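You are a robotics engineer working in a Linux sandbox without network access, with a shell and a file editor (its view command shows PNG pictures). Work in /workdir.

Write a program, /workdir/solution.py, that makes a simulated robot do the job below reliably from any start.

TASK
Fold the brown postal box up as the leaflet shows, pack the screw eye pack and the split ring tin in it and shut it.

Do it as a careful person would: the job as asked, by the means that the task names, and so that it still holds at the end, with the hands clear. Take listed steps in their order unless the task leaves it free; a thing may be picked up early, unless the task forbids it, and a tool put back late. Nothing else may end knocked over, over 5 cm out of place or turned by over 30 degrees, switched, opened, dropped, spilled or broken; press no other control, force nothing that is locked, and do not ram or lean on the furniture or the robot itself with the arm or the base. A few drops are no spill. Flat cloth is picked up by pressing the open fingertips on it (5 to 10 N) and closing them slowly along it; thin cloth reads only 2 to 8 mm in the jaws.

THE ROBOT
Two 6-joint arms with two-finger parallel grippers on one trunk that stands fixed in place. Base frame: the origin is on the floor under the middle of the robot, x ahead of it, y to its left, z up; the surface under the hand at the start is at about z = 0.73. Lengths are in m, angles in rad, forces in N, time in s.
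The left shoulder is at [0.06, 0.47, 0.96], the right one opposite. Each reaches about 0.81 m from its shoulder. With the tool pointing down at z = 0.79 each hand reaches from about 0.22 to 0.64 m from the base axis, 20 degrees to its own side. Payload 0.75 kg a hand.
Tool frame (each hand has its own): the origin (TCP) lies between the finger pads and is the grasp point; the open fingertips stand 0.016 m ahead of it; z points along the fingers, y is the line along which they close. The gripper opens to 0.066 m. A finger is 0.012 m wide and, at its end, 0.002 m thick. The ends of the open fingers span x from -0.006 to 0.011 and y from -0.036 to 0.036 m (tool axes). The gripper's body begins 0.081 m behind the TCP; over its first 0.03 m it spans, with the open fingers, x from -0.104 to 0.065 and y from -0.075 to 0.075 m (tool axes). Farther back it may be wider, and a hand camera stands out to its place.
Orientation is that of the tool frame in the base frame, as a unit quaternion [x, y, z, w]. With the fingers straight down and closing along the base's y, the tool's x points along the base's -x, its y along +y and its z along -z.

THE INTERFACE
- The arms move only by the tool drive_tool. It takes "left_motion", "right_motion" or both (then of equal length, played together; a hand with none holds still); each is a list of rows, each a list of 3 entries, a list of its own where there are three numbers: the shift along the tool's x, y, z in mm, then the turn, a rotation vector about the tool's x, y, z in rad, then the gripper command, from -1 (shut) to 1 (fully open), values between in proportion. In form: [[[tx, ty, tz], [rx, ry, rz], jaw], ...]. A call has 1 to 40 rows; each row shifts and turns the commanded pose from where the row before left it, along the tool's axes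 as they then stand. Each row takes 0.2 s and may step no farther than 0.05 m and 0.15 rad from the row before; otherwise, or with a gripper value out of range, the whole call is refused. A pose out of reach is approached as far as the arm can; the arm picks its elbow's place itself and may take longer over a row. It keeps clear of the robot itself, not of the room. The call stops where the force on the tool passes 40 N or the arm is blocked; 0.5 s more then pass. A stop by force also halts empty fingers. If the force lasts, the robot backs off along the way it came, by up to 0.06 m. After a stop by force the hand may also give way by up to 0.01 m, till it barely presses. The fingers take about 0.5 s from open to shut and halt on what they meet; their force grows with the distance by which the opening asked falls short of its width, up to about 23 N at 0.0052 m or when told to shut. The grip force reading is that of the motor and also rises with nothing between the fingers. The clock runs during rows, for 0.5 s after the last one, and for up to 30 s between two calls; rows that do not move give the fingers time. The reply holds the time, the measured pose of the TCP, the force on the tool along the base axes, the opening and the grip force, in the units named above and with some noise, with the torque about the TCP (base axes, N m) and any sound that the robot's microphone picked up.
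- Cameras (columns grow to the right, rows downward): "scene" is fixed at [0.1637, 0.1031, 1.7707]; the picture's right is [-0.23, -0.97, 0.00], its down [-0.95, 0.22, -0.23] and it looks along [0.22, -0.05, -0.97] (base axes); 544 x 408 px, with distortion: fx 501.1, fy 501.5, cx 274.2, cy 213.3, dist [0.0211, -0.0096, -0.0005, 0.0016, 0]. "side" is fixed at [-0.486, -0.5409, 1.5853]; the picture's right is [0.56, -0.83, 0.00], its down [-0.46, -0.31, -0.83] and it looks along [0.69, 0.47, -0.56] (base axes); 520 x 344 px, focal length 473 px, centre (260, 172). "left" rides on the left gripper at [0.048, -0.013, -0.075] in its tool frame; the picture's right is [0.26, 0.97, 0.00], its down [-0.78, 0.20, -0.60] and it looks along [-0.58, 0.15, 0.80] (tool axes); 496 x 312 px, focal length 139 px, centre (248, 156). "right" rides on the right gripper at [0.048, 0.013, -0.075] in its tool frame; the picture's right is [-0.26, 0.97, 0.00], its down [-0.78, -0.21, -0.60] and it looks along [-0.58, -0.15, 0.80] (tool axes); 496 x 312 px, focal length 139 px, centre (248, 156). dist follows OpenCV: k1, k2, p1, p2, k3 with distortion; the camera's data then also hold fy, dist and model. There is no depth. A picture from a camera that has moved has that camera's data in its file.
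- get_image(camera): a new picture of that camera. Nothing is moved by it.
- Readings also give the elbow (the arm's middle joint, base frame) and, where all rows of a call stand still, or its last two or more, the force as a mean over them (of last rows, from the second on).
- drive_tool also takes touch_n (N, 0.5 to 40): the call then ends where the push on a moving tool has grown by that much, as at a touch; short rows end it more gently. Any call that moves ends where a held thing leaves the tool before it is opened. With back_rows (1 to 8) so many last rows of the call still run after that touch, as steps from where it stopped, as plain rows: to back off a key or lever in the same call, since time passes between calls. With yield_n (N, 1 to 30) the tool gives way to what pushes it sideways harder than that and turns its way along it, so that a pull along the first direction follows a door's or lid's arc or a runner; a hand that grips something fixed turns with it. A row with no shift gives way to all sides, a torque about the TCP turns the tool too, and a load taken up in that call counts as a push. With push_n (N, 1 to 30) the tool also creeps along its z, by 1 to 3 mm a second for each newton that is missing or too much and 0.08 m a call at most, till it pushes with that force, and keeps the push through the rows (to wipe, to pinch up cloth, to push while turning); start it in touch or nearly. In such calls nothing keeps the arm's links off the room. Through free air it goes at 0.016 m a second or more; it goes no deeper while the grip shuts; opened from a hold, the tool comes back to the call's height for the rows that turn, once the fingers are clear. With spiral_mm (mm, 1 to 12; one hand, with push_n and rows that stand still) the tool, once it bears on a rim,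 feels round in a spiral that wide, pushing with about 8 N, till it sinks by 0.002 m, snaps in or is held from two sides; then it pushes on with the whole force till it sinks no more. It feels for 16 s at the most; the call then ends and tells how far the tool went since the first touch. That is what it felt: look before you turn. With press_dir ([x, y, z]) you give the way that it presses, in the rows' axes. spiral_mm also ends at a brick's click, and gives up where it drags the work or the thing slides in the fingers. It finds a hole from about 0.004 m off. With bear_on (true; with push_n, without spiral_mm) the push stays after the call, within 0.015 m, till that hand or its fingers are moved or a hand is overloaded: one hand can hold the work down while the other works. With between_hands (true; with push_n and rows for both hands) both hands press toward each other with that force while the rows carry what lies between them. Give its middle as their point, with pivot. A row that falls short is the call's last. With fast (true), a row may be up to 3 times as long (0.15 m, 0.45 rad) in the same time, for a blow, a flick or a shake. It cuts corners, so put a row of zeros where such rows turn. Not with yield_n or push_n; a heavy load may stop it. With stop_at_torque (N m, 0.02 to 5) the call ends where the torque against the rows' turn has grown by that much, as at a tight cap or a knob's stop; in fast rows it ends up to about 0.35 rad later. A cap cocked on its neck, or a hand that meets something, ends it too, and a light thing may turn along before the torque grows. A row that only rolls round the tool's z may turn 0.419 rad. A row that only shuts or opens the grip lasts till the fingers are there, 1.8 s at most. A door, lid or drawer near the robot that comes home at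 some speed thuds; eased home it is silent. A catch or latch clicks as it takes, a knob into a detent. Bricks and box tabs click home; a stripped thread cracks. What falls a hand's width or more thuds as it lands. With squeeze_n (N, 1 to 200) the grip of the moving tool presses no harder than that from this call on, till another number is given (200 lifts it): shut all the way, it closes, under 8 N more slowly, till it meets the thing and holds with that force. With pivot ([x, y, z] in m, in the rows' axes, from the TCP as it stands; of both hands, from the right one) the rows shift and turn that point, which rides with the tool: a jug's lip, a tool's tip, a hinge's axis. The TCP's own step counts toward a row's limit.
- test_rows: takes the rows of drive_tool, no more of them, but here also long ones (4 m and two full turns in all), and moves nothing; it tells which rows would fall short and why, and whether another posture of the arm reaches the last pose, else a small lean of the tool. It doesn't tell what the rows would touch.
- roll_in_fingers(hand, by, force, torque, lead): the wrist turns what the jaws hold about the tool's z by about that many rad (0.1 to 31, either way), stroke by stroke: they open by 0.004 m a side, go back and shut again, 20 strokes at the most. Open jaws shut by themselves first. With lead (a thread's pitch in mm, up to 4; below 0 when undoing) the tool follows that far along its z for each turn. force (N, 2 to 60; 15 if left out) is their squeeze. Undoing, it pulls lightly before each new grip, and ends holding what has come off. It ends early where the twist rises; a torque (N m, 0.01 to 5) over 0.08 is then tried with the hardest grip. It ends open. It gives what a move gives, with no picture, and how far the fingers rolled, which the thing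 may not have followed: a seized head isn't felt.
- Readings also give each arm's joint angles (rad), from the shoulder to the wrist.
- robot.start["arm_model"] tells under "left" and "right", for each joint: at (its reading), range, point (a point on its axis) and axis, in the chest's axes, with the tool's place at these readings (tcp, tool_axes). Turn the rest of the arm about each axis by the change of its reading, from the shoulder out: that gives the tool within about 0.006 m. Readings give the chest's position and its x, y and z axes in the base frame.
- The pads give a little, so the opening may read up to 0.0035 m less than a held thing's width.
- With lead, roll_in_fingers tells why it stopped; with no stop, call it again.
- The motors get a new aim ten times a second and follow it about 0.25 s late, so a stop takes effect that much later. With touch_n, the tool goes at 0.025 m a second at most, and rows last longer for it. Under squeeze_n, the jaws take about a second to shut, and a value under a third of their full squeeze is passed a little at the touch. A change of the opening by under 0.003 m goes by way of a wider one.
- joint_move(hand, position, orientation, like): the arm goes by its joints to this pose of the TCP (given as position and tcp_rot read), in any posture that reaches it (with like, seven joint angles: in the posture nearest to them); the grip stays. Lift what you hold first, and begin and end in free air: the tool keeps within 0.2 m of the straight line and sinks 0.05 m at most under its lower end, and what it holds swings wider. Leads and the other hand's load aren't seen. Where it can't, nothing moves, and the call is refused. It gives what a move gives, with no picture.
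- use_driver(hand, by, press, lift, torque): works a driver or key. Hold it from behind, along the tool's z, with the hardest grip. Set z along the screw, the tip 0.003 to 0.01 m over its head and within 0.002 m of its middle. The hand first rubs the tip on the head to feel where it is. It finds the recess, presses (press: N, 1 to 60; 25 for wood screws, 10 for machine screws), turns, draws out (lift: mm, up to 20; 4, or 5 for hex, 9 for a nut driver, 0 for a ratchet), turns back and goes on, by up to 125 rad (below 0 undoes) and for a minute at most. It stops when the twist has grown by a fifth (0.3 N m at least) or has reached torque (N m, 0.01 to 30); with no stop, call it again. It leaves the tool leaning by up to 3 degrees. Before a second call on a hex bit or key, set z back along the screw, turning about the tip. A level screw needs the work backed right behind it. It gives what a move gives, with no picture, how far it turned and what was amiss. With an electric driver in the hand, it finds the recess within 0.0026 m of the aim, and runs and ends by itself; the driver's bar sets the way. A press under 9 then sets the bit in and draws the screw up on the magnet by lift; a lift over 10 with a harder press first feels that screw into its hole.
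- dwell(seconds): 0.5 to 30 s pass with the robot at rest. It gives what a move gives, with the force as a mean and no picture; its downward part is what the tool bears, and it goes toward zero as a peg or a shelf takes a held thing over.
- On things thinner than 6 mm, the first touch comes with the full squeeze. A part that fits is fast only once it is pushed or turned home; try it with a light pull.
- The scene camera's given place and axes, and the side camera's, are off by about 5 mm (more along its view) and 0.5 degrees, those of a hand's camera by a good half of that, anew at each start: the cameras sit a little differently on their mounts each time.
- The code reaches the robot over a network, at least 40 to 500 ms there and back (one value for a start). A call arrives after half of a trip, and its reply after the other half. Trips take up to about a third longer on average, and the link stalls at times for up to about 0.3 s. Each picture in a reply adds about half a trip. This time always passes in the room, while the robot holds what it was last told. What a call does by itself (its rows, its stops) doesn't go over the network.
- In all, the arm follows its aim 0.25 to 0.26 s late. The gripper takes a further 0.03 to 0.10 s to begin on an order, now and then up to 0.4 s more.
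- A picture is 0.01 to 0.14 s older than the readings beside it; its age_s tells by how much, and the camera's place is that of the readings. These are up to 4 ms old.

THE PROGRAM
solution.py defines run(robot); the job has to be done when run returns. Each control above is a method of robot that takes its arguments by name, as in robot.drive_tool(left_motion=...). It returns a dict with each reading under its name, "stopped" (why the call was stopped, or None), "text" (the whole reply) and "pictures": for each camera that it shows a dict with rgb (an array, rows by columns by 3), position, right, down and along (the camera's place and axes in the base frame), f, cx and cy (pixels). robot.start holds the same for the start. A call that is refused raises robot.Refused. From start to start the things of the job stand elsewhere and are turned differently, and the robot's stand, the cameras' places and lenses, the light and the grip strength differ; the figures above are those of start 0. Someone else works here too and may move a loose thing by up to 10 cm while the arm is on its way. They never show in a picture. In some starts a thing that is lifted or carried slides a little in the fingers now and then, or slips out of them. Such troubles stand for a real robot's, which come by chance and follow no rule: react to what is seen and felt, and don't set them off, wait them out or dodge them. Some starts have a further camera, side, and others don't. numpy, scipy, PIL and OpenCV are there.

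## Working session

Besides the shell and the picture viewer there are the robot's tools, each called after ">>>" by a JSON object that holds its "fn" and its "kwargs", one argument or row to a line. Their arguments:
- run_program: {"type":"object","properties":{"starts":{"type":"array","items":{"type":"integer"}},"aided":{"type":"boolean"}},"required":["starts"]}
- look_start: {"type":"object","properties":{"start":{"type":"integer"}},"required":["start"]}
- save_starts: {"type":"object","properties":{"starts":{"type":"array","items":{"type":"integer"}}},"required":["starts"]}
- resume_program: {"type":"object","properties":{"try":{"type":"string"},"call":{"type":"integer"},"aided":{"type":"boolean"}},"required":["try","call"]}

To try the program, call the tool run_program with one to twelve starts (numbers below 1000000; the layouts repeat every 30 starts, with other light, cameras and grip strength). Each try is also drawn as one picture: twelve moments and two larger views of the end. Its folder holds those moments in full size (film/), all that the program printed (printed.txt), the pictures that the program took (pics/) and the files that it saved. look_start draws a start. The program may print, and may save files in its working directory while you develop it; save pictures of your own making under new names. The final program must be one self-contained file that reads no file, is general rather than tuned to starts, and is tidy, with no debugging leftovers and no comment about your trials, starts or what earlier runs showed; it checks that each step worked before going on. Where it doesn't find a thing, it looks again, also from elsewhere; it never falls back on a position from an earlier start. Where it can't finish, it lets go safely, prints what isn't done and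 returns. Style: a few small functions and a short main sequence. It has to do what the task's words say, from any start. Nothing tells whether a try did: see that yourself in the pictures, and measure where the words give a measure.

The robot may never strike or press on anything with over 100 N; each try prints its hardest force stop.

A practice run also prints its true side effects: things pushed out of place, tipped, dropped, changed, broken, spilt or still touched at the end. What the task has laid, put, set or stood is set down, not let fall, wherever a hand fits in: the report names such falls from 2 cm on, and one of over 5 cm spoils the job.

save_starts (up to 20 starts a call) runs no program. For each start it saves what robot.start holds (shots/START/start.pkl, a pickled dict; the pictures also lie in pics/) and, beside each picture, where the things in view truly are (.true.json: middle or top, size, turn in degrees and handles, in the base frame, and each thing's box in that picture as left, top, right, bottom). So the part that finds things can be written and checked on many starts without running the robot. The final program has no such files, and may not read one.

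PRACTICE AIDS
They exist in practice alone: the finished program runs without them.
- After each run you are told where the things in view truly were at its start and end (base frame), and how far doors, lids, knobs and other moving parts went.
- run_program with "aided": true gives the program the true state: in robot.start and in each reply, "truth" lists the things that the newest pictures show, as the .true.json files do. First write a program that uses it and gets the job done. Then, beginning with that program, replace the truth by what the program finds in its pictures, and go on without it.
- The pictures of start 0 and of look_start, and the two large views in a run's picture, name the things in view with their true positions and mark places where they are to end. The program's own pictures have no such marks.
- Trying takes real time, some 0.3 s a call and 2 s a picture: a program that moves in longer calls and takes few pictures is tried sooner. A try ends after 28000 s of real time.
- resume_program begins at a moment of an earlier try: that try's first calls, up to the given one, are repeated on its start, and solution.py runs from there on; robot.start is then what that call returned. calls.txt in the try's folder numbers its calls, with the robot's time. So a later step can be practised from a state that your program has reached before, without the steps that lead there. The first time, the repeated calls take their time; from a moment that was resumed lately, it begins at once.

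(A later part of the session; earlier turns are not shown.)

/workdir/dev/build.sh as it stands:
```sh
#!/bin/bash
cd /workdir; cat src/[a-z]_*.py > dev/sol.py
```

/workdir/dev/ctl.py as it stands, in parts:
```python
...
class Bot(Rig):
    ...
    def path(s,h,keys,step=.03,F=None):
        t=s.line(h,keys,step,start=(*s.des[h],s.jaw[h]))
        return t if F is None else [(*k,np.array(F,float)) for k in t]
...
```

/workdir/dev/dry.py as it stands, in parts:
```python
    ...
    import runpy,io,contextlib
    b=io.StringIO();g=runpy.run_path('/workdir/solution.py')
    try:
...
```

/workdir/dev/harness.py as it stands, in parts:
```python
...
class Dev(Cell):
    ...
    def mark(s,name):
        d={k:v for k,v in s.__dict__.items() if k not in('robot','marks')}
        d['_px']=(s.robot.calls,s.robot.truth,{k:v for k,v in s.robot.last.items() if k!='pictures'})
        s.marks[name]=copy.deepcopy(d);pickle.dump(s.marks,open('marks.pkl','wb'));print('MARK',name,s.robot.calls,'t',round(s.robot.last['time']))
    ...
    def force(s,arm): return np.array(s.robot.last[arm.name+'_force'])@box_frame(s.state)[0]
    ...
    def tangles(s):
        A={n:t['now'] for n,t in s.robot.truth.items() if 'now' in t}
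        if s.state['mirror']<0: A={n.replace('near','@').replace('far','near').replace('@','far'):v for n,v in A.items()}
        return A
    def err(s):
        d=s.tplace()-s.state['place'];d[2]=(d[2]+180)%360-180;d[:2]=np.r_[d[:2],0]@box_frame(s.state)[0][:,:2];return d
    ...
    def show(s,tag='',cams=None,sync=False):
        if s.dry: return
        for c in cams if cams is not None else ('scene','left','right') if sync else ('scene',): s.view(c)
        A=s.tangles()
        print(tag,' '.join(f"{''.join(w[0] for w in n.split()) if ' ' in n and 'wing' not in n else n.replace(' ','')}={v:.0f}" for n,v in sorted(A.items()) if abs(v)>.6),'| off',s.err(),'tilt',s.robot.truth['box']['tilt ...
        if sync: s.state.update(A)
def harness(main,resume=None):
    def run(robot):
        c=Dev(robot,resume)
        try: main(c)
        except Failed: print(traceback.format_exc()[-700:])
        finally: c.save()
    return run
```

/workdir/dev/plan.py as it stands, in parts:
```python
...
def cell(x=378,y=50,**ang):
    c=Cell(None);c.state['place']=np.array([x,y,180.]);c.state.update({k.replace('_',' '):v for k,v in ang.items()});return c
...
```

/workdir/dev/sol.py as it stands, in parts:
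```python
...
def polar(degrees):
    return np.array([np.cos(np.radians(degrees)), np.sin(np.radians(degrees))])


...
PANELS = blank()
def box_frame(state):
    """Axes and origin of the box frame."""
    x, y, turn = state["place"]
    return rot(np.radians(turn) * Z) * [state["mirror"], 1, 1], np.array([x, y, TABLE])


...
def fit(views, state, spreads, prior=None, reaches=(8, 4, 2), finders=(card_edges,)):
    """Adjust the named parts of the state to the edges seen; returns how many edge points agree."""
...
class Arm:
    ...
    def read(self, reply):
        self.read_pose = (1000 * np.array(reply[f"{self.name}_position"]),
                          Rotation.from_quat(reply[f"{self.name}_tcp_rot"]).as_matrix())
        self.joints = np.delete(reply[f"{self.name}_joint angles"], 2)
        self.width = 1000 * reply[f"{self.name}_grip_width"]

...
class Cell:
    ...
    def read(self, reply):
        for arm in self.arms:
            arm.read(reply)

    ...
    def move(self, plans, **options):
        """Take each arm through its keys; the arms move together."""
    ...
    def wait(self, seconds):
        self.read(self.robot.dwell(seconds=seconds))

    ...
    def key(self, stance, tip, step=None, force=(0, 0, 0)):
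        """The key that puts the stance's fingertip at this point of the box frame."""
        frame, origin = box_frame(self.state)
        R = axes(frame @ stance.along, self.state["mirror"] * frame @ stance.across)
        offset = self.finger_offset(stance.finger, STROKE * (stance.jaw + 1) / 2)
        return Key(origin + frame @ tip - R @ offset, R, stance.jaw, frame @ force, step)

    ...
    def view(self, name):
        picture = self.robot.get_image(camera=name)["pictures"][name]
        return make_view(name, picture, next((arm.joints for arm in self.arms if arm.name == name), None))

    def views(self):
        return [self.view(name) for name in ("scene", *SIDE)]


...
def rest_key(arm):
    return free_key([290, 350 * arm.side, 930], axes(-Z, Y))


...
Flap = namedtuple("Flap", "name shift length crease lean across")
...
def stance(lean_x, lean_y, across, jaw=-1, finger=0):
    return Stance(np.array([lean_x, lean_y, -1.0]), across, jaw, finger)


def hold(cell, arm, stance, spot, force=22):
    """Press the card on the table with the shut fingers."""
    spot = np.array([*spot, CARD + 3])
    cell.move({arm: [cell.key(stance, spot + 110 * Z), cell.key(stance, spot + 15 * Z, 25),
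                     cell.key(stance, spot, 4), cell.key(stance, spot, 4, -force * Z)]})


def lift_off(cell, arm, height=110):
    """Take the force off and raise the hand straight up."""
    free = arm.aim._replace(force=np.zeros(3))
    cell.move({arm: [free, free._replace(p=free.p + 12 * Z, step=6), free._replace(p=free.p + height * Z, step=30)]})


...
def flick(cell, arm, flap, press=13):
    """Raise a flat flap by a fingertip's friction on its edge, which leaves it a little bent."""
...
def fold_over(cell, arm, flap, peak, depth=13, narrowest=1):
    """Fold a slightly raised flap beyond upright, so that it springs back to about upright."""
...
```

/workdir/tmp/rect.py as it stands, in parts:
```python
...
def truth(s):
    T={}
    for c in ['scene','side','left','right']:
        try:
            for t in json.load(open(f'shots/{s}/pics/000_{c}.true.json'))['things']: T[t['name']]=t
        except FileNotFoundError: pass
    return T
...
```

```bash
cd /workdir; cat > src/h_lid.py <<'E'

def press_ridge(cell, arm, force, lean=0.0):
    """Press on the top of the double front wall."""
    pose, ridge = stance(0, lean, X if lean else -X, -0.3), np.array([0, -63.5 - 4 * lean, 64])
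    cell.move({arm: [cell.key(pose, ridge + 50 * Z), cell.key(pose, ridge + 8 * Z, 20), cell.key(pose, ridge, 3)]
               + [cell.key(pose, ridge, 3, -force * Z)] * 2})


def lid_key(cell, wall, lid, radius, force):
    """The key that holds the lid at these angles, touching it this far from its crease."""
    def up(angle):
        return polar(angle) @ [Y, Z]

    pose, turn = stance(0, -1, X), wall + lid
    corner = PANELS["back wall"].hinge + 59.5 * up(wall) + 122.5 * up(turn)
    tip = corner - (122.5 - radius) * up(max(turn, 65)) - 5 * up(max(turn, 65) + 90)
    return cell.key(pose, np.maximum(tip, [-np.inf, -np.inf, 8]), 30, force * up(turn + 90))

E
cat > solution.py <<'E'
import sys; sys.path.insert(0,'/workdir/dev')
from harness import *
def V(a): return np.r_[polar(a),0]
def place(c,sp=(10,10,3),r=(12,6,3,2)): fit(c.views(),c.state,{'place':list(sp)},reaches=r)
def rest(c): c.move({a:[rest_key(a)] for a in c.arms})
def main(c):
    F,B=c.front,c.back
    def st(t):
        c.view('scene');A=c.tangles()
        print(t,c.tip(B),c.force(B),[round(A[n]) for n in('back wall','lid','flap','near wing','far wing','near back ear')],c.err(),c.robot.truth['box']['tilt'])
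    press_ridge(c,F,22,.45)
    for i in range(3):
        flick(c,B,Flap('back wall',0,183,190,0,Y),9);st('flick');A=c.tangles()
        if c.dry: A={'back wall':10,'lid':10}
        if A['back wall']+A['lid']>=10: break
    c.mark('lifted')
    b,l=A['back wall'],A['lid'];k=lid_key(c,b,l,95,0)
    c.move({B:[k._replace(p=k.p+box_frame(c.state)[0]@[0,25,70],step=None),k._replace(p=k.p+box_frame(c.state)[0]@[0,20,0],step=20)]})
    c.move({B:[lid_key(c,b+t*(88-b),l+t*(37-l),95-10*t,1.5*t) for t in np.linspace(0,1,16)]});st('up');c.mark('up')
    for l in (50,60,70,80,90):
        c.move({B:[lid_key(c,86,a,85-(a-37)/10,2) for a in (l-5,l)]});st(l)
    c.move({B:[lid_key(c,90,90,85,5)]*3});st('fwd')
    c.move({B:[lid_key(c,90,90,90,9)]*3});st('press');c.mark('shut')
    c.wait(10);lift_off(c,B);st('off');lift_off(c,F);rest(c);c.show('end',sync=True)
run=harness(main,('041_start21','flap'))
E
python3 dev/dry.py 21
```

```text
dry ok 63 s
  main:24/lift_off:691 hands 18
```

>>> {"fn": "resume_program", "kwargs": {
  "try": "041_start21",
  "call": 301,
  "aided": true
}}

```text
start 21: the program ran to its end; ended at 611 s after 19 calls; force stops 1, the hardest at 40 N; side effects: post box roll is still touched; post box lid is still touched; picture: runs/042_start21/film.png
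truly, at the start (base frame, m): brown postal box middle [0.38, 0.053, 0.731], turned -175.0 degrees; screw eye pack middle [0.415, 0.415, 0.738], turned 89.0 degrees; brown postal box inside top [0.38, 0.051, 0.733], turned -175.0 degrees; split ring tin middle [0.426, -0.306, 0.738], turned 172.0 degrees; brown postal box inner wall middle [0.366, 0.214, 0.731], turned to -0.0 degrees (shut 90.0, open 0.0); brown postal box wall top middle [0.369, 0.181, 0.731], turned to -0.0 degrees (shut 90.0, open 0.0); brown postal box front wall middle [0.372, 0.149, 0.731], turned to -0.0 degrees (shut 90.0, open 0.0); brown postal box lid middle [0.396, -0.134, 0.731], turned to -0.0 degrees (shut 90.0, open 0.0); brown postal box back wall middle [0.388, -0.043, 0.731], turned to -0.0 degrees (shut 90.0, open 0.0); brown postal box right lid wing middle [0.283, -0.147, 0.731], turned to 0.0 degrees (shut 90.0, open 0.0); brown postal box right back ear middle [0.262, -0.051, 0.731], turned to 0.0 degrees (shut 90.0, open 0.0); brown postal box right front ear middle [0.246, 0.134, 0.731], turned to -0.0 degrees (shut 90.0, open 0.0); brown postal box left front ear middle [0.497, 0.156, 0.731], turned to -0.0 degrees (shut 90.0, open 0.0); brown postal box lid flap middle [0.404, -0.22, 0.731], turned to -0.0 degrees (shut 90.0, open 0.0); brown postal box right side middle [0.254, 0.042, 0.731], turned to -0.0 degrees (shut 90.0, open 0.0); brown postal box left lid wing middle [0.51, -0.127, 0.731], turned to 0.0 degrees (shut 90.0, open 0.0)
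truly, at the end (base frame, m): brown postal box middle [0.397, 0.126, 0.731], turned -175.0 degrees; screw eye pack middle [0.415, 0.415, 0.738], turned 89.0 degrees; brown postal box inside top [0.398, 0.124, 0.733], turned -175.0 degrees; split ring tin middle [0.426, -0.319, 0.738], turned 168.0 degrees; brown postal box wall top middle [0.392, 0.189, 0.791], turned to 89.9 degrees (shut 90.0, open 0.0); brown postal box lid middle [0.398, 0.116, 0.815], turned to 65.8 degrees (shut 90.0, open 0.0); brown postal box lid flap middle [0.393, 0.178, 0.815], turned to 100.4 degrees (shut 90.0, open 0.0); brown postal box front wall middle [0.392, 0.192, 0.761], turned to 89.7 degrees (shut 90.0, open 0.0); brown postal box inner wall middle [0.393, 0.185, 0.761], turned to 89.4 degrees (shut 90.0, open 0.0); brown postal box right lid wing middle [0.307, 0.121, 0.797], turned to 94.6 degrees (shut 90.0, open 0.0); brown postal box back wall middle [0.403, 0.06, 0.761], turned to 90.6 degrees (shut 90.0, open 0.0); brown postal box left lid wing middle [0.486, 0.135, 0.797], turned to 97.3 degrees (shut 90.0, open 0.0); brown postal box right back ear middle [0.336, 0.061, 0.76], turned to 96.3 degrees (shut 90.0, open 0.0); brown postal box left back ear middle [0.47, 0.071, 0.761], turned to 96.0 degrees (shut 90.0, open 0.0); brown postal box right side middle [0.302, 0.118, 0.761], turned to 91.0 degrees (shut 90.0, open 0.0); brown postal box left side middle [0.494, 0.134, 0.761], turned to 89.3 degrees (shut 90.0, open 0.0)
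truly, parts that move: brown postal box inner wall turns from 90 (shut) to 0 (open) degrees: -0 at the start, -0 to 102.2 on the way, 89.4 at the end; brown postal box wall top turns from 90 (shut) to 0 (open) degrees: -0 at the start, -0 to 89.9 on the way, 89.9 at the end; brown postal box front wall turns from 90 (shut) to 0 (open) degrees: -0 at the start, -0 to 90.4 on the way, 89.7 at the end; brown postal box lid turns from 90 (shut) to 0 (open) degrees: -0 at the start, -0.1 to 65.8 on the way, 65.8 at the end; brown postal box back wall turns from 90 (shut) to 0 (open) degrees: -0 at the start, -0.7 to 91 on the way, 90.6 at the end; brown postal box right lid wing turns from 90 (shut) to 0 (open) degrees: 0 at the start, 0 to 163.2 on the way, 94.6 at the end; brown postal box right back ear turns from 90 (shut) to 0 (open) degrees: 0 at the start, 0 to 107.4 on the way, 96.3 at the end; brown postal box right front ear turns from 90 (shut) to 0 (open) degrees: -0 at the start, -0 to -0 on the way, -0 at the end
flick [ -1.9 109.4 209.8] [ 9.8 12.4 -3.5] [7, 10, 99, 95, 97, 89] [-5.1 -4.4  1. ] 0
MARK lifted 306 t 595
up [  0.7  26.2 131.1] [ 7.9 12.   2.2] [88, 34, 99, 95, 97, 90] [-5.1 -4.4  1. ] 0
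MARK up 309 t 603
50 [  0.9  14.4 120.6] [ 8.1 10.8  3.7] [90, 41, 99, 95, 97, 90] [-5.1 -4.4  1. ] 0
60 [  1.1   4.6 110.1] [ 7.8 12.2  5.8] [90, 51, 99, 95, 97, 90] [-5.1 -4.4  1. ] 0
70 [-0.  -2.5 99. ] [ 7.5 11.2  4.2] [90, 63, 99, 95, 97, 90] [-5.1 -4.4  1. ] 0
80 [-1.5 -7.2 96.3] [12.6 20.5 15.7] [91, 65, 100, 95, 97, 92] [-5.1 -5.4  1. ] 2
90 [ -3.9 -11.2  97.4] [12.5 23.2 23.6] [91, 65, 101, 95, 97, 107] [-8.2 -7.3  1. ] 3
  ! 320 stopped in row 3 (right hand): the force on the tool passed its limit at 40 N (the readings are from after the stop); the commanded pose is now the measured one []
Traceback (most recent call last):
  File "/workdir/dev/harness.py", line 57, in run
    try: main(c)
         ~~~~^^^
  File "solution.py", line 22, in main
    c.move({B:[lid_key(c,90,90,85,5)]*3});st('fwd')
    ~~~~~~^^^^^^^^^^^^^^^^^^^^^^^^^^^^^^^
  File "/workdir/dev/sol.py", line 534, in move
    raise Stopped(reply["stopped"])
sol.Stopped: stopped in row 3 (right hand): the force on the tool passed its limit at 40 N (the readings are from after the stop); the commanded pose is now the measured one
```

```bash
cd /workdir; python3 - <<'E'
p='src/h_lid.py';s=open(p).read()
s=s.replace("np.array([0, -63.5 - 4 * lean, 64])","np.array([0, -63.5 + 10 * lean, 64 + 3 * lean])")
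open(p,'w').write(s)
E
cat > solution.py <<'E'
import sys; sys.path.insert(0,'/workdir/dev')
from harness import *
def V(a): return np.r_[polar(a),0]
def place(c,sp=(10,10,3),r=(12,6,3,2)): fit(c.views(),c.state,{'place':list(sp)},reaches=r)
def rest(c): c.move({a:[rest_key(a)] for a in c.arms})
def main(c):
    F,B=c.front,c.back
    def st(t):
        c.view('scene');A=c.tangles()
        print(t,c.tip(B),c.force(B),c.tip(F),[round(A[n]) for n in('back wall','lid','flap','near wing','far wing','near back ear')],c.err(),c.robot.truth['box']['tilt'])
    lift_off(c,F,40);press_ridge(c,F,15,.7);st('F')
    b,l=7,10;k=lid_key(c,b,l,95,0)
    c.move({B:[k._replace(p=k.p+box_frame(c.state)[0]@[0,25,70],step=None),k._replace(p=k.p+box_frame(c.state)[0]@[0,20,0],step=20)]})
    c.move({B:[lid_key(c,b+t*(88-b),l+t*(37-l),95-10*t,1.5*t) for t in np.linspace(0,1,16)]+[lid_key(c,88,a,85,2) for a in (45,52,60)]});st('up');c.mark('up')
    for l in (68,74,80):
        c.move({B:[lid_key(c,88,a,85,2) for a in (l-3,l)]});st(l)
    c.mark('in')
    k=F.aim._replace(force=0*Z);c.move({F:[k,k._replace(p=k.p+box_frame(c.state)[0]@[0,-6,6],step=4),k._replace(p=k.p+box_frame(c.state)[0]@[0,-50,50],step=20)]});st('Fout')
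    c.move({B:[lid_key(c,90,a,85,2) for a in (84,87,90,90)]});st('fwd')
    c.move({B:[lid_key(c,90,90,88,7)]*3});st('press');c.mark('shut')
    c.wait(5);lift_off(c,B);st('off');rest(c);c.wait(10);c.show('end',sync=True)
run=harness(main,('042_start21','lifted'))
E
python3 dev/dry.py 21
```

```text
dry ok 51 s
```

>>> {"fn": "resume_program", "kwargs": {
  "try": "042_start21",
  "call": 306,
  "aided": true
}}

```text
start 21: the program ran to its end; ended at 642 s after 26 calls; force stops 0; side effects: none; picture: runs/043_start21/film.png
truly, at the start (base frame, m): brown postal box middle [0.38, 0.053, 0.731], turned -175.0 degrees; screw eye pack middle [0.415, 0.415, 0.738], turned 89.0 degrees; brown postal box inside top [0.38, 0.051, 0.733], turned -175.0 degrees; split ring tin middle [0.426, -0.306, 0.738], turned 172.0 degrees; brown postal box inner wall middle [0.366, 0.214, 0.731], turned to -0.0 degrees (shut 90.0, open 0.0); brown postal box wall top middle [0.369, 0.181, 0.731], turned to -0.0 degrees (shut 90.0, open 0.0); brown postal box front wall middle [0.372, 0.149, 0.731], turned to -0.0 degrees (shut 90.0, open 0.0); brown postal box lid middle [0.396, -0.134, 0.731], turned to -0.0 degrees (shut 90.0, open 0.0); brown postal box back wall middle [0.388, -0.043, 0.731], turned to -0.0 degrees (shut 90.0, open 0.0); brown postal box right lid wing middle [0.283, -0.147, 0.731], turned to 0.0 degrees (shut 90.0, open 0.0); brown postal box right back ear middle [0.262, -0.051, 0.731], turned to 0.0 degrees (shut 90.0, open 0.0); brown postal box right front ear middle [0.246, 0.134, 0.731], turned to -0.0 degrees (shut 90.0, open 0.0); brown postal box left front ear middle [0.497, 0.156, 0.731], turned to -0.0 degrees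 (shut 90.0, open 0.0); brown postal box lid flap middle [0.404, -0.22, 0.731], turned to -0.0 degrees (shut 90.0, open 0.0); brown postal box right side middle [0.254, 0.042, 0.731], turned to -0.0 degrees (shut 90.0, open 0.0); brown postal box left lid wing middle [0.51, -0.127, 0.731], turned to 0.0 degrees (shut 90.0, open 0.0)
truly, at the end (base frame, m): brown postal box middle [0.39, 0.126, 0.731], turned -177.0 degrees; screw eye pack middle [0.415, 0.415, 0.738], turned 89.0 degrees; brown postal box inside top [0.39, 0.124, 0.733], turned -177.0 degrees; split ring tin middle [0.426, -0.319, 0.738], turned 168.0 degrees; brown postal box wall top middle [0.387, 0.189, 0.791], turned to 88.1 degrees (shut 90.0, open 0.0); brown postal box front wall middle [0.387, 0.193, 0.761], turned to 89.5 degrees (shut 90.0, open 0.0); brown postal box inner wall middle [0.387, 0.186, 0.762], turned to 91.2 degrees (shut 90.0, open 0.0); brown postal box right side middle [0.294, 0.122, 0.761], turned to 91.0 degrees (shut 90.0, open 0.0); brown postal box lid flap middle [0.392, 0.072, 0.887], turned to 99.5 degrees (shut 90.0, open 0.0); brown postal box right lid wing middle [0.303, 0.053, 0.835], turned to 94.6 degrees (shut 90.0, open 0.0); brown postal box left side middle [0.486, 0.13, 0.761], turned to 89.6 degrees (shut 90.0, open 0.0); brown postal box right back ear middle [0.326, 0.059, 0.76], turned to 89.4 degrees (shut 90.0, open 0.0); brown postal box lid middle [0.394, 0.035, 0.836], turned to 53.5 degrees (shut 90.0, open 0.0); brown postal box left lid wing middle [0.482, 0.061, 0.835], turned to 97.3 degrees (shut 90.0, open 0.0); brown postal box back wall middle [0.394, 0.04, 0.754], turned to 49.6 degrees (shut 90.0, open 0.0); brown postal box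 left back ear middle [0.46, 0.064, 0.761], turned to 86.9 degrees (shut 90.0, open 0.0)
truly, parts that move: brown postal box inner wall turns from 90 (shut) to 0 (open) degrees: -0 at the start, -0 to 91.6 on the way, 91.2 at the end; brown postal box wall top turns from 90 (shut) to 0 (open) degrees: -0 at the start, -0 to 88.1 on the way, 88.1 at the end; brown postal box front wall turns from 90 (shut) to 0 (open) degrees: -0 at the start, -0 to 90.4 on the way, 89.5 at the end; brown postal box lid turns from 90 (shut) to 0 (open) degrees: -0 at the start, -0 to 93.2 on the way, 53.5 at the end; brown postal box back wall turns from 90 (shut) to 0 (open) degrees: -0 at the start, -0.7 to 90.5 on the way, 49.6 at the end; brown postal box right lid wing turns from 90 (shut) to 0 (open) degrees: 0 at the start, 0 to 94.7 on the way, 94.6 at the end; brown postal box right back ear turns from 90 (shut) to 0 (open) degrees: 0 at the start, 0 to 90.4 on the way, 89.4 at the end; brown postal box right front ear turns from 90 (shut) to 0 (open) degrees: -0 at the start, -0 to -0 on the way, -0 at the end
F [ -2.1 109.2 210.5] [ 7.4  9.9 -2.7] [ -4.1 -58.9  65.4] [7, 10, 99, 95, 97, 89] [-5.1 -4.4  1. ] 0
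up [  0.2   0.3 107.6] [ 7.1 12.2  4.2] [ -4.6 -58.8  65.8] [90, 55, 99, 95, 97, 90] [-5.1 -4.4  1. ] 0
MARK up 312 t 610
68 [ -1.2  -4.9 105.5] [13.2 20.7 11. ] [ -4.7 -60.5  64.7] [90, 58, 100, 95, 97, 90] [-6.1 -5.4  1. ] 2
74 [-3.3 -9.3 92.1] [6.3 9.4 4.9] [ -7.8 -61.3  66.1] [90, 69, 104, 95, 97, 90] [-9.2 -7.3  1. ] 0
80 [ -3.1 -11.4  82.3] [ 7.2 10.5  4.8] [ -7.5 -61.5  65.2] [90, 76, 104, 95, 97, 90] [-9.2 -7.3  1. ] 0
MARK in 318 t 613
Fout [ -3.3 -11.6  81.7] [6.7 8.9 5.1] [  -4.1 -106.9  115.3] [90, 77, 100, 95, 97, 90] [-9.2 -7.3  1. ] 0
fwd [ -1.6 -16.3  62.7] [-3.  -2.7  4.2] [  -4.1 -106.9  115.9] [90, 92, 100, 95, 97, 90] [-9.2 -8.3  1. ] 0
press [ -0.3 -17.3  60.9] [0.  1.1 8.5] [  -3.3 -107.3  115.4] [90, 93, 100, 95, 97, 90] [-9.2 -8.3  1. ] 0
MARK shut 324 t 619
off [ -0.8 -18.9 173.3] [-0.8  0.3 -4.9] [  -3.5 -107.6  115.9] [50, 54, 100, 95, 97, 89] [ -8.5 -16.3   1. ] 0
end bw=50 fbe=87 ffe=90 fs=90 farwing=97 flap=100 fw=90 iw=91 lid=54 nbe=89 nfe=90 ns=91 nearwing=95 wt=88 | off [ -8.5 -16.3   1. ] tilt 0
```

```bash
cd /workdir
cat > src/h_lid.py <<'E'

def press_ridge(cell, arm, force, lean=0.0):
    """Press on the top of the double front wall."""
    pose, ridge = stance(0, lean, -X, -0.3), np.array([0, -63.5 + 2 * lean, 64 + 3 * lean])
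    cell.move({arm: [cell.key(pose, ridge + 50 * Z), cell.key(pose, ridge + 8 * Z, 20), cell.key(pose, ridge, 3)]
               + [cell.key(pose, ridge, 3, -force * Z)] * 2})


def rising(angle):
    """The direction of the back wall, lid or flap when turned up this far from the table."""
    return polar(angle) @ [Y, Z]


def lid_point(wall, lid, radius):
    return PANELS["back wall"].hinge + 59.5 * rising(wall) + radius * rising(wall + lid)


def lid_key(cell, wall, lid, radius, force, jaw=-1):
    """The key whose upper finger holds the lid at these angles, this far from its crease."""
    face = max(wall + lid, 70)
    tip = lid_point(wall, lid, 122.5) - (122.5 - radius) * rising(face) - 3 * rising(face + 90)
    return cell.key(stance(0, -0.93, Y, jaw, -1), np.maximum(tip, [-np.inf, -np.inf, 10]), 30,
                    force * rising(wall + lid + 90))


def cradle_key(cell, lid, force=3):
    """One finger on the lid, the other behind the back wall."""
    return lid_key(cell, 90, lid, 47.5 / polar(lid)[1] - 3 / np.tan(np.radians(lid)), force, 1)


def flap_key(cell, lid, flap, force=3):
    turn = 90 + lid + flap
    tip = lid_point(90, lid, 122.5) + 28 * rising(turn) - 5 * rising(turn + 90)
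    return cell.key(stance(0, 1, -X, -0.3), tip, 30, force * rising(turn + 90))

E
cat > solution.py <<'E'
import sys; sys.path.insert(0,'/workdir/dev')
from harness import *
def V(a): return np.r_[polar(a),0]
def place(c,sp=(10,10,3),r=(12,6,3,2)): fit(c.views(),c.state,{'place':list(sp)},reaches=r)
def rest(c): c.move({a:[rest_key(a)] for a in c.arms})
def sh(c,k,d,step=None): return k._replace(p=k.p+box_frame(c.state)[0]@d,step=step,force=0*Z)
def main(c):
    F,B=c.front,c.back
    def st(t):
        c.view('scene');A=c.tangles()
        print(t,c.tip(B,-1),c.force(B),c.tip(F),c.force(F),[round(A[n]) for n in('back wall','lid','flap')],c.err(),c.robot.truth['box']['tilt'])
    fl=Flap('flap',-15,51,175,.3,Y);hold(c,F,stance(-.9,.5,V(165)),(10,178))
    for i in range(3):
        flick(c,B,fl);c.view('scene');c.state['flap']=12 if c.dry else c.tangles()['flap']
        if c.state['flap']>=8: break
    fold_over(c,B,fl,105,narrowest=-.2);lift_off(c,F);rest(c);c.show('flap',sync=True);place(c);c.mark('flap')
    press_ridge(c,F,20,1)
    for i in range(3):
        flick(c,B,Flap('back wall',0,183,190,0,Y),9);st('flick');A=c.tangles()
        if c.dry: A={'back wall':10,'lid':10}
        if A['back wall']+A['lid']>=10: break
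    c.mark('lifted')
    b,l=A['back wall'],A['lid'];k=lid_key(c,b,l,95,0)
    c.move({B:[sh(c,k,[0,25,70]),sh(c,k,[0,20,0],20)]+[lid_key(c,b+t*(88-b),l+t*(30-l),95-15*t,1.5*t) for t in np.linspace(0,1,14)]
        +[lid_key(c,90,a,r,2) for a,r in ((36,72),(44,64),(52,58))]+[cradle_key(c,52)]*2});st('cradle');c.mark('cradle')
    f0=60
    c.move({F:[sh(c,F.aim,[0,0,0]),sh(c,F.aim,[0,-30,10],10),sh(c,F.aim,[0,-50,50],20),sh(c,flap_key(c,52,f0),[0,-30,20],20),sh(c,flap_key(c,52,f0),[0,-5,10],20)]});st('F')
    c.move({F:[flap_key(c,52,a,3*(a-f0)/54) for a in np.linspace(f0,114,8)]});st('bent');c.mark('bent')
    ls=np.linspace(52,73,8)
    c.move({F:[flap_key(c,a,114) for a in ls],B:[cradle_key(c,a) for a in ls]});st('in');c.mark('in')
    c.move({F:[sh(c,F.aim,[0,-15,3],5),sh(c,F.aim,[0,-50,40],20)]});st('Fout')
    c.move({B:[cradle_key(c,a,4) for a in (77,81,85,88,90,90)]});st('down')
    c.move({B:[cradle_key(c,90,12)]*3});st('press');c.mark('shut')
    c.wait(5);c.move({B:[sh(c,B.aim,[0,0,0]),sh(c,B.aim,[0,8,8],2)]});st('ease')
    c.move({B:[sh(c,B.aim,[0,60,100],15)]});st('off');rest(c);c.wait(10);c.show('end',sync=True)
run=harness(main,('041_start21','far'))
E
python3 dev/dry.py 21
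```

```text
dry ok 71 s
flick [  0.   74.2 221. ] [0. 0. 0.] [  0.2 -61.6  66.9] [0. 0. 0.] [0, 0, 0] [ 6.5 53.7  4.5] 0

        ^^^^^^^^^^^^^^^^^^^^^^^^^^^^^^^^^^^^^^^^^^^^^^^^^^^^^^^^^^^^^^^^^^^^^^^^^^^^^^^^^^
  File "/workdir/dev/sol.py", line 523, in move
    poses = {arm: arm.commands(keys) for arm, keys in plans.items()}
                  ~~~~~~~~~~~~^^^^^^
  File "/workdir/dev/sol.py", line 467, in commands
    for q, jaw, force in self.waypoints(keys):
                         ~~~~~~~~~~~~~~^^^^^^
  File "/workdir/dev/sol.py", line 459, in waypoints
    q = inverse(self.side, last.p + t * (key.p - last.p), last.R @ rot(t * turn))
  File "/workdir/dev/sol.py", line 92, in inverse
    raise Failed(f"a hand cannot take its pose at {p.round()}")
sol.Failed: a hand cannot take its pose at [384. -37. 872.]


  main:16/rest:5 hands 14
```

```bash
cd /workdir; sed -i 's/stance(0, -0.93, Y, jaw, -1)/stance(0, -0.93, -Y, jaw, 1)/' src/h_lid.py; sed -i 's/c.tip(B,-1),c.force(B),c.tip(F)/c.tip(B,1),c.force(B),c.tip(F)/' solution.py; python3 dev/dry.py 21
```

```text
dry ok 128 s
  main:16/rest:5 hands 14
```

>>> {"fn": "resume_program", "kwargs": {
  "try": "041_start21",
  "call": 280,
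  "aided": true
}}

```text
start 21: the program ran to its end; ended at 667 s after 57 calls; force stops 0; side effects: none; picture: runs/044_start21/film.png
truly, at the start (base frame, m): brown postal box middle [0.38, 0.053, 0.731], turned -175.0 degrees; screw eye pack middle [0.415, 0.415, 0.738], turned 89.0 degrees; brown postal box inside top [0.38, 0.051, 0.733], turned -175.0 degrees; split ring tin middle [0.426, -0.306, 0.738], turned 172.0 degrees; brown postal box inner wall middle [0.366, 0.214, 0.731], turned to -0.0 degrees (shut 90.0, open 0.0); brown postal box wall top middle [0.369, 0.181, 0.731], turned to -0.0 degrees (shut 90.0, open 0.0); brown postal box front wall middle [0.372, 0.149, 0.731], turned to -0.0 degrees (shut 90.0, open 0.0); brown postal box lid middle [0.396, -0.134, 0.731], turned to -0.0 degrees (shut 90.0, open 0.0); brown postal box back wall middle [0.388, -0.043, 0.731], turned to -0.0 degrees (shut 90.0, open 0.0); brown postal box right lid wing middle [0.283, -0.147, 0.731], turned to 0.0 degrees (shut 90.0, open 0.0); brown postal box right back ear middle [0.262, -0.051, 0.731], turned to 0.0 degrees (shut 90.0, open 0.0); brown postal box right front ear middle [0.246, 0.134, 0.731], turned to -0.0 degrees (shut 90.0, open 0.0); brown postal box left front ear middle [0.497, 0.156, 0.731], turned to -0.0 degrees (shut 90.0, open 0.0); brown postal box lid flap middle [0.404, -0.22, 0.731], turned to -0.0 degrees (shut 90.0, open 0.0); brown postal box right side middle [0.254, 0.042, 0.731], turned to -0.0 degrees (shut 90.0, open 0.0); brown postal box left lid wing middle [0.51, -0.127, 0.731], turned to 0.0 degrees (shut 90.0, open 0.0)
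truly, at the end (base frame, m): brown postal box middle [0.389, 0.112, 0.731], turned -178.0 degrees; screw eye pack middle [0.415, 0.415, 0.738], turned 89.0 degrees; brown postal box inside top [0.389, 0.11, 0.733], turned -178.0 degrees; split ring tin middle [0.426, -0.319, 0.738], turned 168.0 degrees; brown postal box wall top middle [0.386, 0.175, 0.791], turned to 87.7 degrees (shut 90.0, open 0.0); brown postal box front wall middle [0.386, 0.179, 0.761], turned to 89.5 degrees (shut 90.0, open 0.0); brown postal box inner wall middle [0.386, 0.172, 0.762], turned to 91.6 degrees (shut 90.0, open 0.0); brown postal box lid flap middle [0.4, -0.154, 0.75], turned to 46.8 degrees (shut 90.0, open 0.0); brown postal box right side middle [0.293, 0.108, 0.761], turned to 91.0 degrees (shut 90.0, open 0.0); brown postal box right lid wing middle [0.307, -0.082, 0.753], turned to 94.6 degrees (shut 90.0, open 0.0); brown postal box left side middle [0.485, 0.116, 0.761], turned to 89.2 degrees (shut 90.0, open 0.0); brown postal box lid middle [0.397, -0.075, 0.731], turned to -0.0 degrees (shut 90.0, open 0.0); brown postal box right back ear middle [0.325, 0.045, 0.76], turned to 88.7 degrees (shut 90.0, open 0.0); brown postal box left lid wing middle [0.486, -0.074, 0.753], turned to 97.4 degrees (shut 90.0, open 0.0); brown postal box left back ear middle [0.459, 0.049, 0.761], turned to 85.4 degrees (shut 90.0, open 0.0); brown postal box back wall middle [0.393, 0.016, 0.731], turned to 0.0 degrees (shut 90.0, open 0.0)
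truly, parts that move: brown postal box inner wall turns from 90 (shut) to 0 (open) degrees: -0 at the start, -0 to 102.2 on the way, 91.6 at the end; brown postal box wall top turns from 90 (shut) to 0 (open) degrees: -0 at the start, -0 to 87.8 on the way, 87.7 at the end; brown postal box front wall turns from 90 (shut) to 0 (open) degrees: -0 at the start, -0 to 90.4 on the way, 89.5 at the end; brown postal box lid turns from 90 (shut) to 0 (open) degrees: -0 at the start, -0.7 to 0.1 on the way, -0 at the end; brown postal box back wall turns from 90 (shut) to 0 (open) degrees: -0 at the start, -0.6 to -0 on the way, 0 at the end; brown postal box right lid wing turns from 90 (shut) to 0 (open) degrees: 0 at the start, 0 to 163.2 on the way, 94.6 at the end; brown postal box right back ear turns from 90 (shut) to 0 (open) degrees: 0 at the start, 0 to 89.2 on the way, 88.7 at the end; brown postal box right front ear turns from 90 (shut) to 0 (open) degrees: -0 at the start, -0 to -0 on the way, -0 at the end
flap fbe=85 ffe=90 fs=89 farwing=98 flap=62 fw=90 iw=92 nbe=89 nfe=90 ns=91 nearwing=95 wt=88 | off [-2.1 -7.1  2.4] tilt 0
MARK flap 299 t 575
flick [ -3.3 142.1 207.4] [ 9.8 13.2 -3.7] [ -2.5 -64.6  64. ] [ 0.6 -0.6 20.9] [0, 0, 49] [-5.3 -4.   1.2] 0
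flick [ -1.8 143.  210. ] [12.1 15.2 -3.6] [ -2.8 -64.8  63.8] [ 1.1 -0.4 20.6] [0, 0, 48] [-5.3 -4.   0.2] 0
flick [ -2.7 144.  207.9] [11.7 13.4 -3.1] [ -3.2 -65.8  63.3] [ 1.7 -1.2 19.5] [-1, 0, 47] [-5.3 -4.   0.2] 0
MARK lifted 312 t 613
cradle [ 7.1 21.9 90.3] [-1.6 -0.9  1.4] [ -3.2 -65.8  63.3] [ 1.2 -1.2 18.9] [-1, -1, 47] [-6.3 -3.9  0.2] 1
MARK cradle 315 t 625
F [ 8.4 22.3 88.8] [2.3 3.3 1.4] [ -1.5 -63.9 139.7] [ 6.6 -3.7  1.4] [0, 0, 47] [-5.3 -4.   0.2] 0
bent [ 8.4 22.3 88.8] [2.4 1.5 2.2] [  1.8 -37.8 110.4] [ 6.1 -4.5  2.2] [0, 0, 47] [-5.3 -4.   0.2] 0
MARK bent 319 t 632
in [ 5.6 20.8 71.9] [8.5 9.  3.9] [ -0.1 -47.6  70.5] [ 3.4 -2.7  4.6] [0, 0, 47] [-5.3 -4.   0.2] 0
MARK in 321 t 634
Fout [ 5.5 20.8 72. ] [7.9 8.3 3.8] [  -2.8 -103.6  109.5] [-6.9  3.6 -6.6] [0, 0, 47] [-5.3 -4.   0.2] 0
down [ 5.3 21.7 53.6] [1.9 2.2 3. ] [  -1.3 -103.9  110.1] [-6.7  2.7 -6.6] [0, 0, 47] [-5.3 -4.   0.2] 0
press [ 8.  24.2 46.4] [6.8 5.9 7.6] [  -0.2 -104.   109.7] [-6.1  3.3 -5.3] [0, 0, 47] [-5.3 -4.   0.2] 0
MARK shut 327 t 640
ease [ 0.9 27.9 70.7] [ -9.1 -10.6  -6.3] [  -0.2 -104.8  110. ] [-5.6  2.2 -4.8] [0, 0, 47] [-6.3 -3.9  0.2] 0
off [ -1.1  87.1 169.7] [-7.7 -8.6 -4.2] [  -0.4 -104.7  110.8] [-3.3  2.1 -4.9] [0, 0, 47] [-6.3 -3.9  0.2] 0
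end fbe=85 ffe=90 fs=89 farwing=97 flap=47 fw=90 iw=92 nbe=89 nfe=90 ns=91 nearwing=95 wt=88 | off [-6.3 -3.9  0.2] tilt 0
```

```bash
cd /workdir; cat >> src/h_lid.py <<'E'

def lift_key(cell, turn):
    """The key that lifts the lid by pushing on the foot of its half-folded flap."""
    tip = lid_point(0.47 * turn, 0.53 * turn, 122.5) + 10 * rising(turn + 64) - 2 * rising(turn + 154)
    return cell.key(stance(0, -0.93, -Y, -1, 1), tip, 30, min(2, turn / 10) * rising(turn + 154))

E
python3 - <<'E'
p='/workdir/solution.py';s=open(p).read()
a=s.index("    fl=Flap('flap'");b=s.index("    b,l=A['back wall']")
s=s[:a]+'''    press_ridge(c,F,20,1)
    k=lift_key(c,0)
    c.move({B:[sh(c,k,[0,40,80]),sh(c,k,[0,25,0],20),k._replace(step=5)]+[lift_key(c,a) for a in np.linspace(0,75,14)]+[lift_key(c,75)]*10});st('lift')
    c.move({B:[lift_key(c,a)._replace(force=0*Z) for a in np.linspace(75,10,7)]+[sh(c,k,[0,10,5],20)]});st('back');A=c.tangles()
    if c.dry: A={'back wall':10,'lid':10}
    if A['back wall']+A['lid']<10: return
    c.mark('lifted');A={'back wall':8,'lid':8}
'''+s[b:]
s=s.replace("[sh(c,k,[0,25,70]),sh(c,k,[0,20,0],20)]+","").replace("('041_start21','far')","('044_start21','flap')")
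open(p,'w').write(s)
E
python3 dev/dry.py 21
```

```text
dry ok 70 s
  main:14 right flap 2
  main:15 right flap 4
  main:20 right flap 4
```

>>> {"fn": "resume_program", "kwargs": {
  "try": "044_start21",
  "call": 299,
  "aided": true
}}

```text
start 21: the program ran to its end; ended at 640 s after 30 calls; force stops 0; side effects: none; picture: runs/045_start21/film.png
truly, at the start (base frame, m): brown postal box middle [0.38, 0.053, 0.731], turned -175.0 degrees; screw eye pack middle [0.415, 0.415, 0.738], turned 89.0 degrees; brown postal box inside top [0.38, 0.051, 0.733], turned -175.0 degrees; split ring tin middle [0.426, -0.306, 0.738], turned 172.0 degrees; brown postal box inner wall middle [0.366, 0.214, 0.731], turned to -0.0 degrees (shut 90.0, open 0.0); brown postal box wall top middle [0.369, 0.181, 0.731], turned to -0.0 degrees (shut 90.0, open 0.0); brown postal box front wall middle [0.372, 0.149, 0.731], turned to -0.0 degrees (shut 90.0, open 0.0); brown postal box lid middle [0.396, -0.134, 0.731], turned to -0.0 degrees (shut 90.0, open 0.0); brown postal box back wall middle [0.388, -0.043, 0.731], turned to -0.0 degrees (shut 90.0, open 0.0); brown postal box right lid wing middle [0.283, -0.147, 0.731], turned to 0.0 degrees (shut 90.0, open 0.0); brown postal box right back ear middle [0.262, -0.051, 0.731], turned to 0.0 degrees (shut 90.0, open 0.0); brown postal box right front ear middle [0.246, 0.134, 0.731], turned to -0.0 degrees (shut 90.0, open 0.0); brown postal box left front ear middle [0.497, 0.156, 0.731], turned to -0.0 degrees (shut 90.0, open 0.0); brown postal box lid flap middle [0.404, -0.22, 0.731], turned to -0.0 degrees (shut 90.0, open 0.0); brown postal box right side middle [0.254, 0.042,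 0.731], turned to -0.0 degrees (shut 90.0, open 0.0); brown postal box left lid wing middle [0.51, -0.127, 0.731], turned to 0.0 degrees (shut 90.0, open 0.0)
truly, at the end (base frame, m): brown postal box middle [0.391, 0.139, 0.731], turned -177.0 degrees; screw eye pack middle [0.415, 0.415, 0.738], turned 89.0 degrees; brown postal box inside top [0.392, 0.138, 0.733], turned -177.0 degrees; split ring tin middle [0.426, -0.319, 0.738], turned 168.0 degrees; brown postal box wall top middle [0.389, 0.203, 0.791], turned to 87.1 degrees (shut 90.0, open 0.0); brown postal box front wall middle [0.389, 0.206, 0.761], turned to 89.5 degrees (shut 90.0, open 0.0); brown postal box inner wall middle [0.389, 0.199, 0.762], turned to 92.2 degrees (shut 90.0, open 0.0); brown postal box right side middle [0.296, 0.135, 0.761], turned to 91.0 degrees (shut 90.0, open 0.0); brown postal box lid flap middle [0.394, 0.086, 0.908], turned to 51.5 degrees (shut 90.0, open 0.0); brown postal box right lid wing middle [0.304, 0.067, 0.836], turned to 94.5 degrees (shut 90.0, open 0.0); brown postal box right back ear middle [0.328, 0.073, 0.76], turned to 89.3 degrees (shut 90.0, open 0.0); brown postal box left side middle [0.488, 0.144, 0.761], turned to 89.2 degrees (shut 90.0, open 0.0); brown postal box lid middle [0.395, 0.049, 0.837], turned to 52.0 degrees (shut 90.0, open 0.0); brown postal box left lid wing middle [0.484, 0.075, 0.836], turned to 97.0 degrees (shut 90.0, open 0.0); brown postal box back wall middle [0.395, 0.054, 0.755], turned to 51.0 degrees (shut 90.0, open 0.0); brown postal box left back ear middle [0.462, 0.077, 0.761], turned to 86.6 degrees (shut 90.0, open 0.0)
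truly, parts that move: brown postal box inner wall turns from 90 (shut) to 0 (open) degrees: -0 at the start, -0 to 92.2 on the way, 92.2 at the end; brown postal box wall top turns from 90 (shut) to 0 (open) degrees: -0 at the start, -0 to 87.8 on the way, 87.1 at the end; brown postal box front wall turns from 90 (shut) to 0 (open) degrees: -0 at the start, -0 to 89.6 on the way, 89.5 at the end; brown postal box lid turns from 90 (shut) to 0 (open) degrees: -0 at the start, -0 to 87.2 on the way, 52 at the end; brown postal box back wall turns from 90 (shut) to 0 (open) degrees: -0 at the start, -0.4 to 90.5 on the way, 51 at the end; brown postal box right lid wing turns from 90 (shut) to 0 (open) degrees: 0 at the start, 0 to 94.7 on the way, 94.5 at the end; brown postal box right back ear turns from 90 (shut) to 0 (open) degrees: 0 at the start, 0 to 90.4 on the way, 89.3 at the end; brown postal box right front ear turns from 90 (shut) to 0 (open) degrees: -0 at the start, -0 to -0 on the way, -0 at the end
lift [ -1.3 146.7 157. ] [4.  7.5 3. ] [ -2.1 -66.3  62.5] [ 2.2 -2.2 19.5] [34, 38, 72] [-5.3 -5.   1.2] 0
back [ -2.2 265.6  13.8] [-1.8 -1.1  3.6] [ -2.  -66.4  62.3] [ 2.1 -2.8 18.8] [10, 16, 62] [-5.3 -5.   0.2] 0
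MARK lifted 305 t 594
cradle [  0.4  17.6 107.9] [-0.9 -0.4 11.1] [ -2.4 -67.5  61.2] [ 1.4 -1.4 17.9] [90, 46, 61] [-5.3 -5.   0.2] 0
MARK cradle 307 t 599
F [  0.6  17.3 108.3] [ 0.3  0.9 10.3] [ -0.8 -64.2 138.7] [ 6.9 -4.1  1.4] [90, 46, 61] [-5.3 -5.   0.2] 0
bent [  0.4  17.4 108.2] [ 0.5  1.8 11.3] [ -2.3 -42.8 109.9] [ 6.3 -7.8  4.3] [90, 46, 108] [-5.3 -5.   0.2] 0
MARK bent 311 t 606
in [ -4.6  12.  108.7] [ 8.  12.  23.8] [ -2.  -50.1  69.6] [ 2.2 -3.9  3.2] [90, 44, 88] [ -9.6 -12.8   1.2] 0
MARK in 313 t 608
Fout [ -5.5  11.5 108.6] [ 5.8  9.8 22.9] [  -4.4 -104.2  108. ] [-6.3  3.4 -5.4] [90, 44, 65] [-10.5 -12.8   1.2] 0
down [-3.1 17.4 66.3] [-4.3 -4.3  6.2] [  -4.1 -104.4  108.5] [-5.9  2.5 -6. ] [88, 85, 50] [-10.7 -16.8   1.2] 0
press [-2.4 18.3 64.3] [-1.  -0.5 12.7] [  -3.4 -104.6  108. ] [-6.6  3.1 -5.4] [88, 87, 40] [-10.6 -15.8   1.2] 0
MARK shut 319 t 614
ease [-0.5 27.  74.3] [-6.2 -7.7 -6. ] [  -2.5 -104.7  108.5] [-4.6  2.1 -4.4] [86, 72, 51] [ -9.6 -14.8   1.2] 0
off [ -0.7  86.4 171.3] [-8.5 -8.3 -3.6] [  -2.7 -104.6  109.3] [-3.9  1.7 -4.4] [51, 52, 52] [ -9.1 -30.8   1.2] 0
end bw=51 fbe=87 ffe=90 fs=89 farwing=97 flap=52 fw=90 iw=92 lid=52 nbe=89 nfe=90 ns=91 nearwing=94 wt=87 | off [ -9.1 -30.8   1.2] tilt 0
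```

```bash
cd /workdir; python3 - <<'E'
p='/workdir/src/h_lid.py';s=open(p).read()
s=s.replace("def cradle_key(cell, lid, force=3):","def cradle_key(cell, lid, force=3, gap=1):").replace("47.5 / polar(lid)[1]","(47.5 - gap) / polar(lid)[1]")
open(p,'w').write(s)
p='/workdir/solution.py';s=open(p).read()
a=s.index("    press_ridge(c,F,20,1)");b=s.index("    b,l=A['back wall']")
s=s[:a]+"    A={'back wall':8,'lid':8}\n"+s[b:]
s=s.replace("((36,72),(44,64),(52,58))]+[cradle_key(c,52)]*2","((36,70),(42,60),(47,48))]+[cradle_key(c,47,3,13),cradle_key(c,54,3,10),cradle_key(c,54),cradle_key(c,54)]").replace("('044_start21','flap')","('045_start21','lifted')")
s=s.replace("c,52,","c,54,").replace("linspace(52,73","linspace(54,74")
open(p,'w').write(s)
E
python3 dev/dry.py 21
```

```text
dry ok 50 s
  main:14 right flap 4
```

>>> {"fn": "resume_program", "kwargs": {
  "try": "045_start21",
  "call": 305,
  "aided": true
}}

```text
start 21: the program ran to its end; ended at 640 s after 24 calls; force stops 0; side effects: none; picture: runs/046_start21/film.png
truly, at the start (base frame, m): brown postal box middle [0.38, 0.053, 0.731], turned -175.0 degrees; screw eye pack middle [0.415, 0.415, 0.738], turned 89.0 degrees; brown postal box inside top [0.38, 0.051, 0.733], turned -175.0 degrees; split ring tin middle [0.426, -0.306, 0.738], turned 172.0 degrees; brown postal box inner wall middle [0.366, 0.214, 0.731], turned to -0.0 degrees (shut 90.0, open 0.0); brown postal box wall top middle [0.369, 0.181, 0.731], turned to -0.0 degrees (shut 90.0, open 0.0); brown postal box front wall middle [0.372, 0.149, 0.731], turned to -0.0 degrees (shut 90.0, open 0.0); brown postal box lid middle [0.396, -0.134, 0.731], turned to -0.0 degrees (shut 90.0, open 0.0);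 brown postal box back wall middle [0.388, -0.043, 0.731], turned to -0.0 degrees (shut 90.0, open 0.0); brown postal box right lid wing middle [0.283, -0.147, 0.731], turned to 0.0 degrees (shut 90.0, open 0.0); brown postal box right back ear middle [0.262, -0.051, 0.731], turned to 0.0 degrees (shut 90.0, open 0.0); brown postal box right front ear middle [0.246, 0.134, 0.731], turned to -0.0 degrees (shut 90.0, open 0.0); brown postal box left front ear middle [0.497, 0.156, 0.731], turned to -0.0 degrees (shut 90.0, open 0.0); brown postal box lid flap middle [0.404, -0.22, 0.731], turned to -0.0 degrees (shut 90.0, open 0.0); brown postal box right side middle [0.254, 0.042, 0.731], turned to -0.0 degrees (shut 90.0, open 0.0); brown postal box left lid wing middle [0.51, -0.127, 0.731], turned to 0.0 degrees (shut 90.0, open 0.0)
truly, at the end (base frame, m): brown postal box middle [0.388, 0.111, 0.731], turned -178.0 degrees; screw eye pack middle [0.415, 0.415, 0.738], turned 89.0 degrees; brown postal box inside top [0.388, 0.109, 0.733], turned -178.0 degrees; split ring tin middle [0.426, -0.319, 0.738], turned 168.0 degrees; brown postal box wall top middle [0.385, 0.174, 0.791], turned to 86.7 degrees (shut 90.0, open 0.0); brown postal box front wall middle [0.385, 0.177, 0.761], turned to 89.5 degrees (shut 90.0, open 0.0); brown postal box inner wall middle [0.386, 0.17, 0.762], turned to 92.6 degrees (shut 90.0, open 0.0); brown postal box lid flap middle [0.386, 0.166, 0.76], turned to 85.2 degrees (shut 90.0, open 0.0); brown postal box right side middle [0.292, 0.107, 0.761], turned to 91.0 degrees (shut 90.0, open 0.0); brown postal box right lid wing middle [0.298, 0.102, 0.766], turned to 94.1 degrees (shut 90.0, open 0.0); brown postal box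 lid middle [0.388, 0.104, 0.788], turned to 94.6 degrees (shut 90.0, open 0.0); brown postal box left side middle [0.485, 0.115, 0.761], turned to 89.7 degrees (shut 90.0, open 0.0); brown postal box right back ear middle [0.324, 0.045, 0.76], turned to 89.5 degrees (shut 90.0, open 0.0); brown postal box back wall middle [0.391, 0.043, 0.761], turned to 88.0 degrees (shut 90.0, open 0.0); brown postal box left back ear middle [0.458, 0.05, 0.761], turned to 89.5 degrees (shut 90.0, open 0.0)
truly, parts that move: brown postal box inner wall turns from 90 (shut) to 0 (open) degrees: -0 at the start, -0 to 92.6 on the way, 92.6 at the end; brown postal box wall top turns from 90 (shut) to 0 (open) degrees: -0 at the start, -0 to 87.7 on the way, 86.7 at the end; brown postal box front wall turns from 90 (shut) to 0 (open) degrees: -0 at the start, -0 to 89.9 on the way, 89.5 at the end; brown postal box lid turns from 90 (shut) to 0 (open) degrees: -0 at the start, -0 to 94.6 on the way, 94.6 at the end; brown postal box back wall turns from 90 (shut) to 0 (open) degrees: -0 at the start, -0.4 to 90.4 on the way, 88 at the end; brown postal box right lid wing turns from 90 (shut) to 0 (open) degrees: 0 at the start, 0 to 94.7 on the way, 94.1 at the end; brown postal box right back ear turns from 90 (shut) to 0 (open) degrees: 0 at the start, 0 to 90 on the way, 89.5 at the end; brown postal box right front ear turns from 90 (shut) to 0 (open) degrees: -0 at the start, -0 to -0 on the way, -0 at the end
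cradle [ 0.7 25.4 91.9] [1.5 3.8 5. ] [ -2.3 -68.   60. ] [ 0.9 -2.1 18. ] [90, 52, 61] [-5.3 -5.   0.2] 0
MARK cradle 307 t 599
F [ 0.2 24.9 92.7] [1.8 4.9 4.7] [ -1.5 -66.6 135.5] [ 6.4 -4.   2.4] [90, 53, 61] [-5.3 -5.   1.2] 0
bent [ 0.4 25.3 91.2] [1.8 4.8 5.8] [ -2.1 -45.1 105.4] [ 7.  -8.4  4.4] [90, 54, 107] [-5.3 -4.   0.2] 0
MARK bent 311 t 606
in [-0.  21.5 77. ] [6.5 8.9 7.8] [ -3.4 -52.9  67.3] [ 3.5 -5.5  4.5] [86, 77, 105] [-5.3 -4.   0.2] 0
MARK in 313 t 608
Fout [-0.1 21.5 75.9] [5.9 6.9 6.6] [  -3.9 -103.9  106.1] [-6.4  3.2 -6.3] [86, 77, 96] [-5.3 -4.   0.2] 0
down [-0.1 20.4 61.4] [-2.3 -3.   5.1] [  -3.7 -103.7  107. ] [-6.2  3.7 -6.4] [88, 92, 88] [-6.3 -3.9  0.2] 0
press [ 0.4 21.2 58.6] [ 4.3  4.5 11.2] [  -3.2 -104.3  106.5] [-6.   3.3 -7.1] [88, 95, 85] [-5.2 -3.   0.2] 0
MARK shut 319 t 614
ease [-0.7 28.5 72.6] [ -9.6 -10.2  -6.2] [  -2.9 -104.4  107.6] [-5.3  1.5 -4.9] [88, 95, 85] [-5.2 -3.   0.2] 0
off [ -1.4  86.9 170.3] [-9.2 -8.  -5.2] [  -2.9 -104.4  107.6] [-3.3  1.2 -4.6] [88, 95, 85] [-5.2 -3.   0.2] 0
end bw=88 fbe=90 ffe=90 fs=90 farwing=97 flap=85 fw=90 iw=93 lid=95 nbe=90 nfe=90 ns=91 nearwing=94 wt=87 | off [-5.2 -3.   0.2] tilt 0
```

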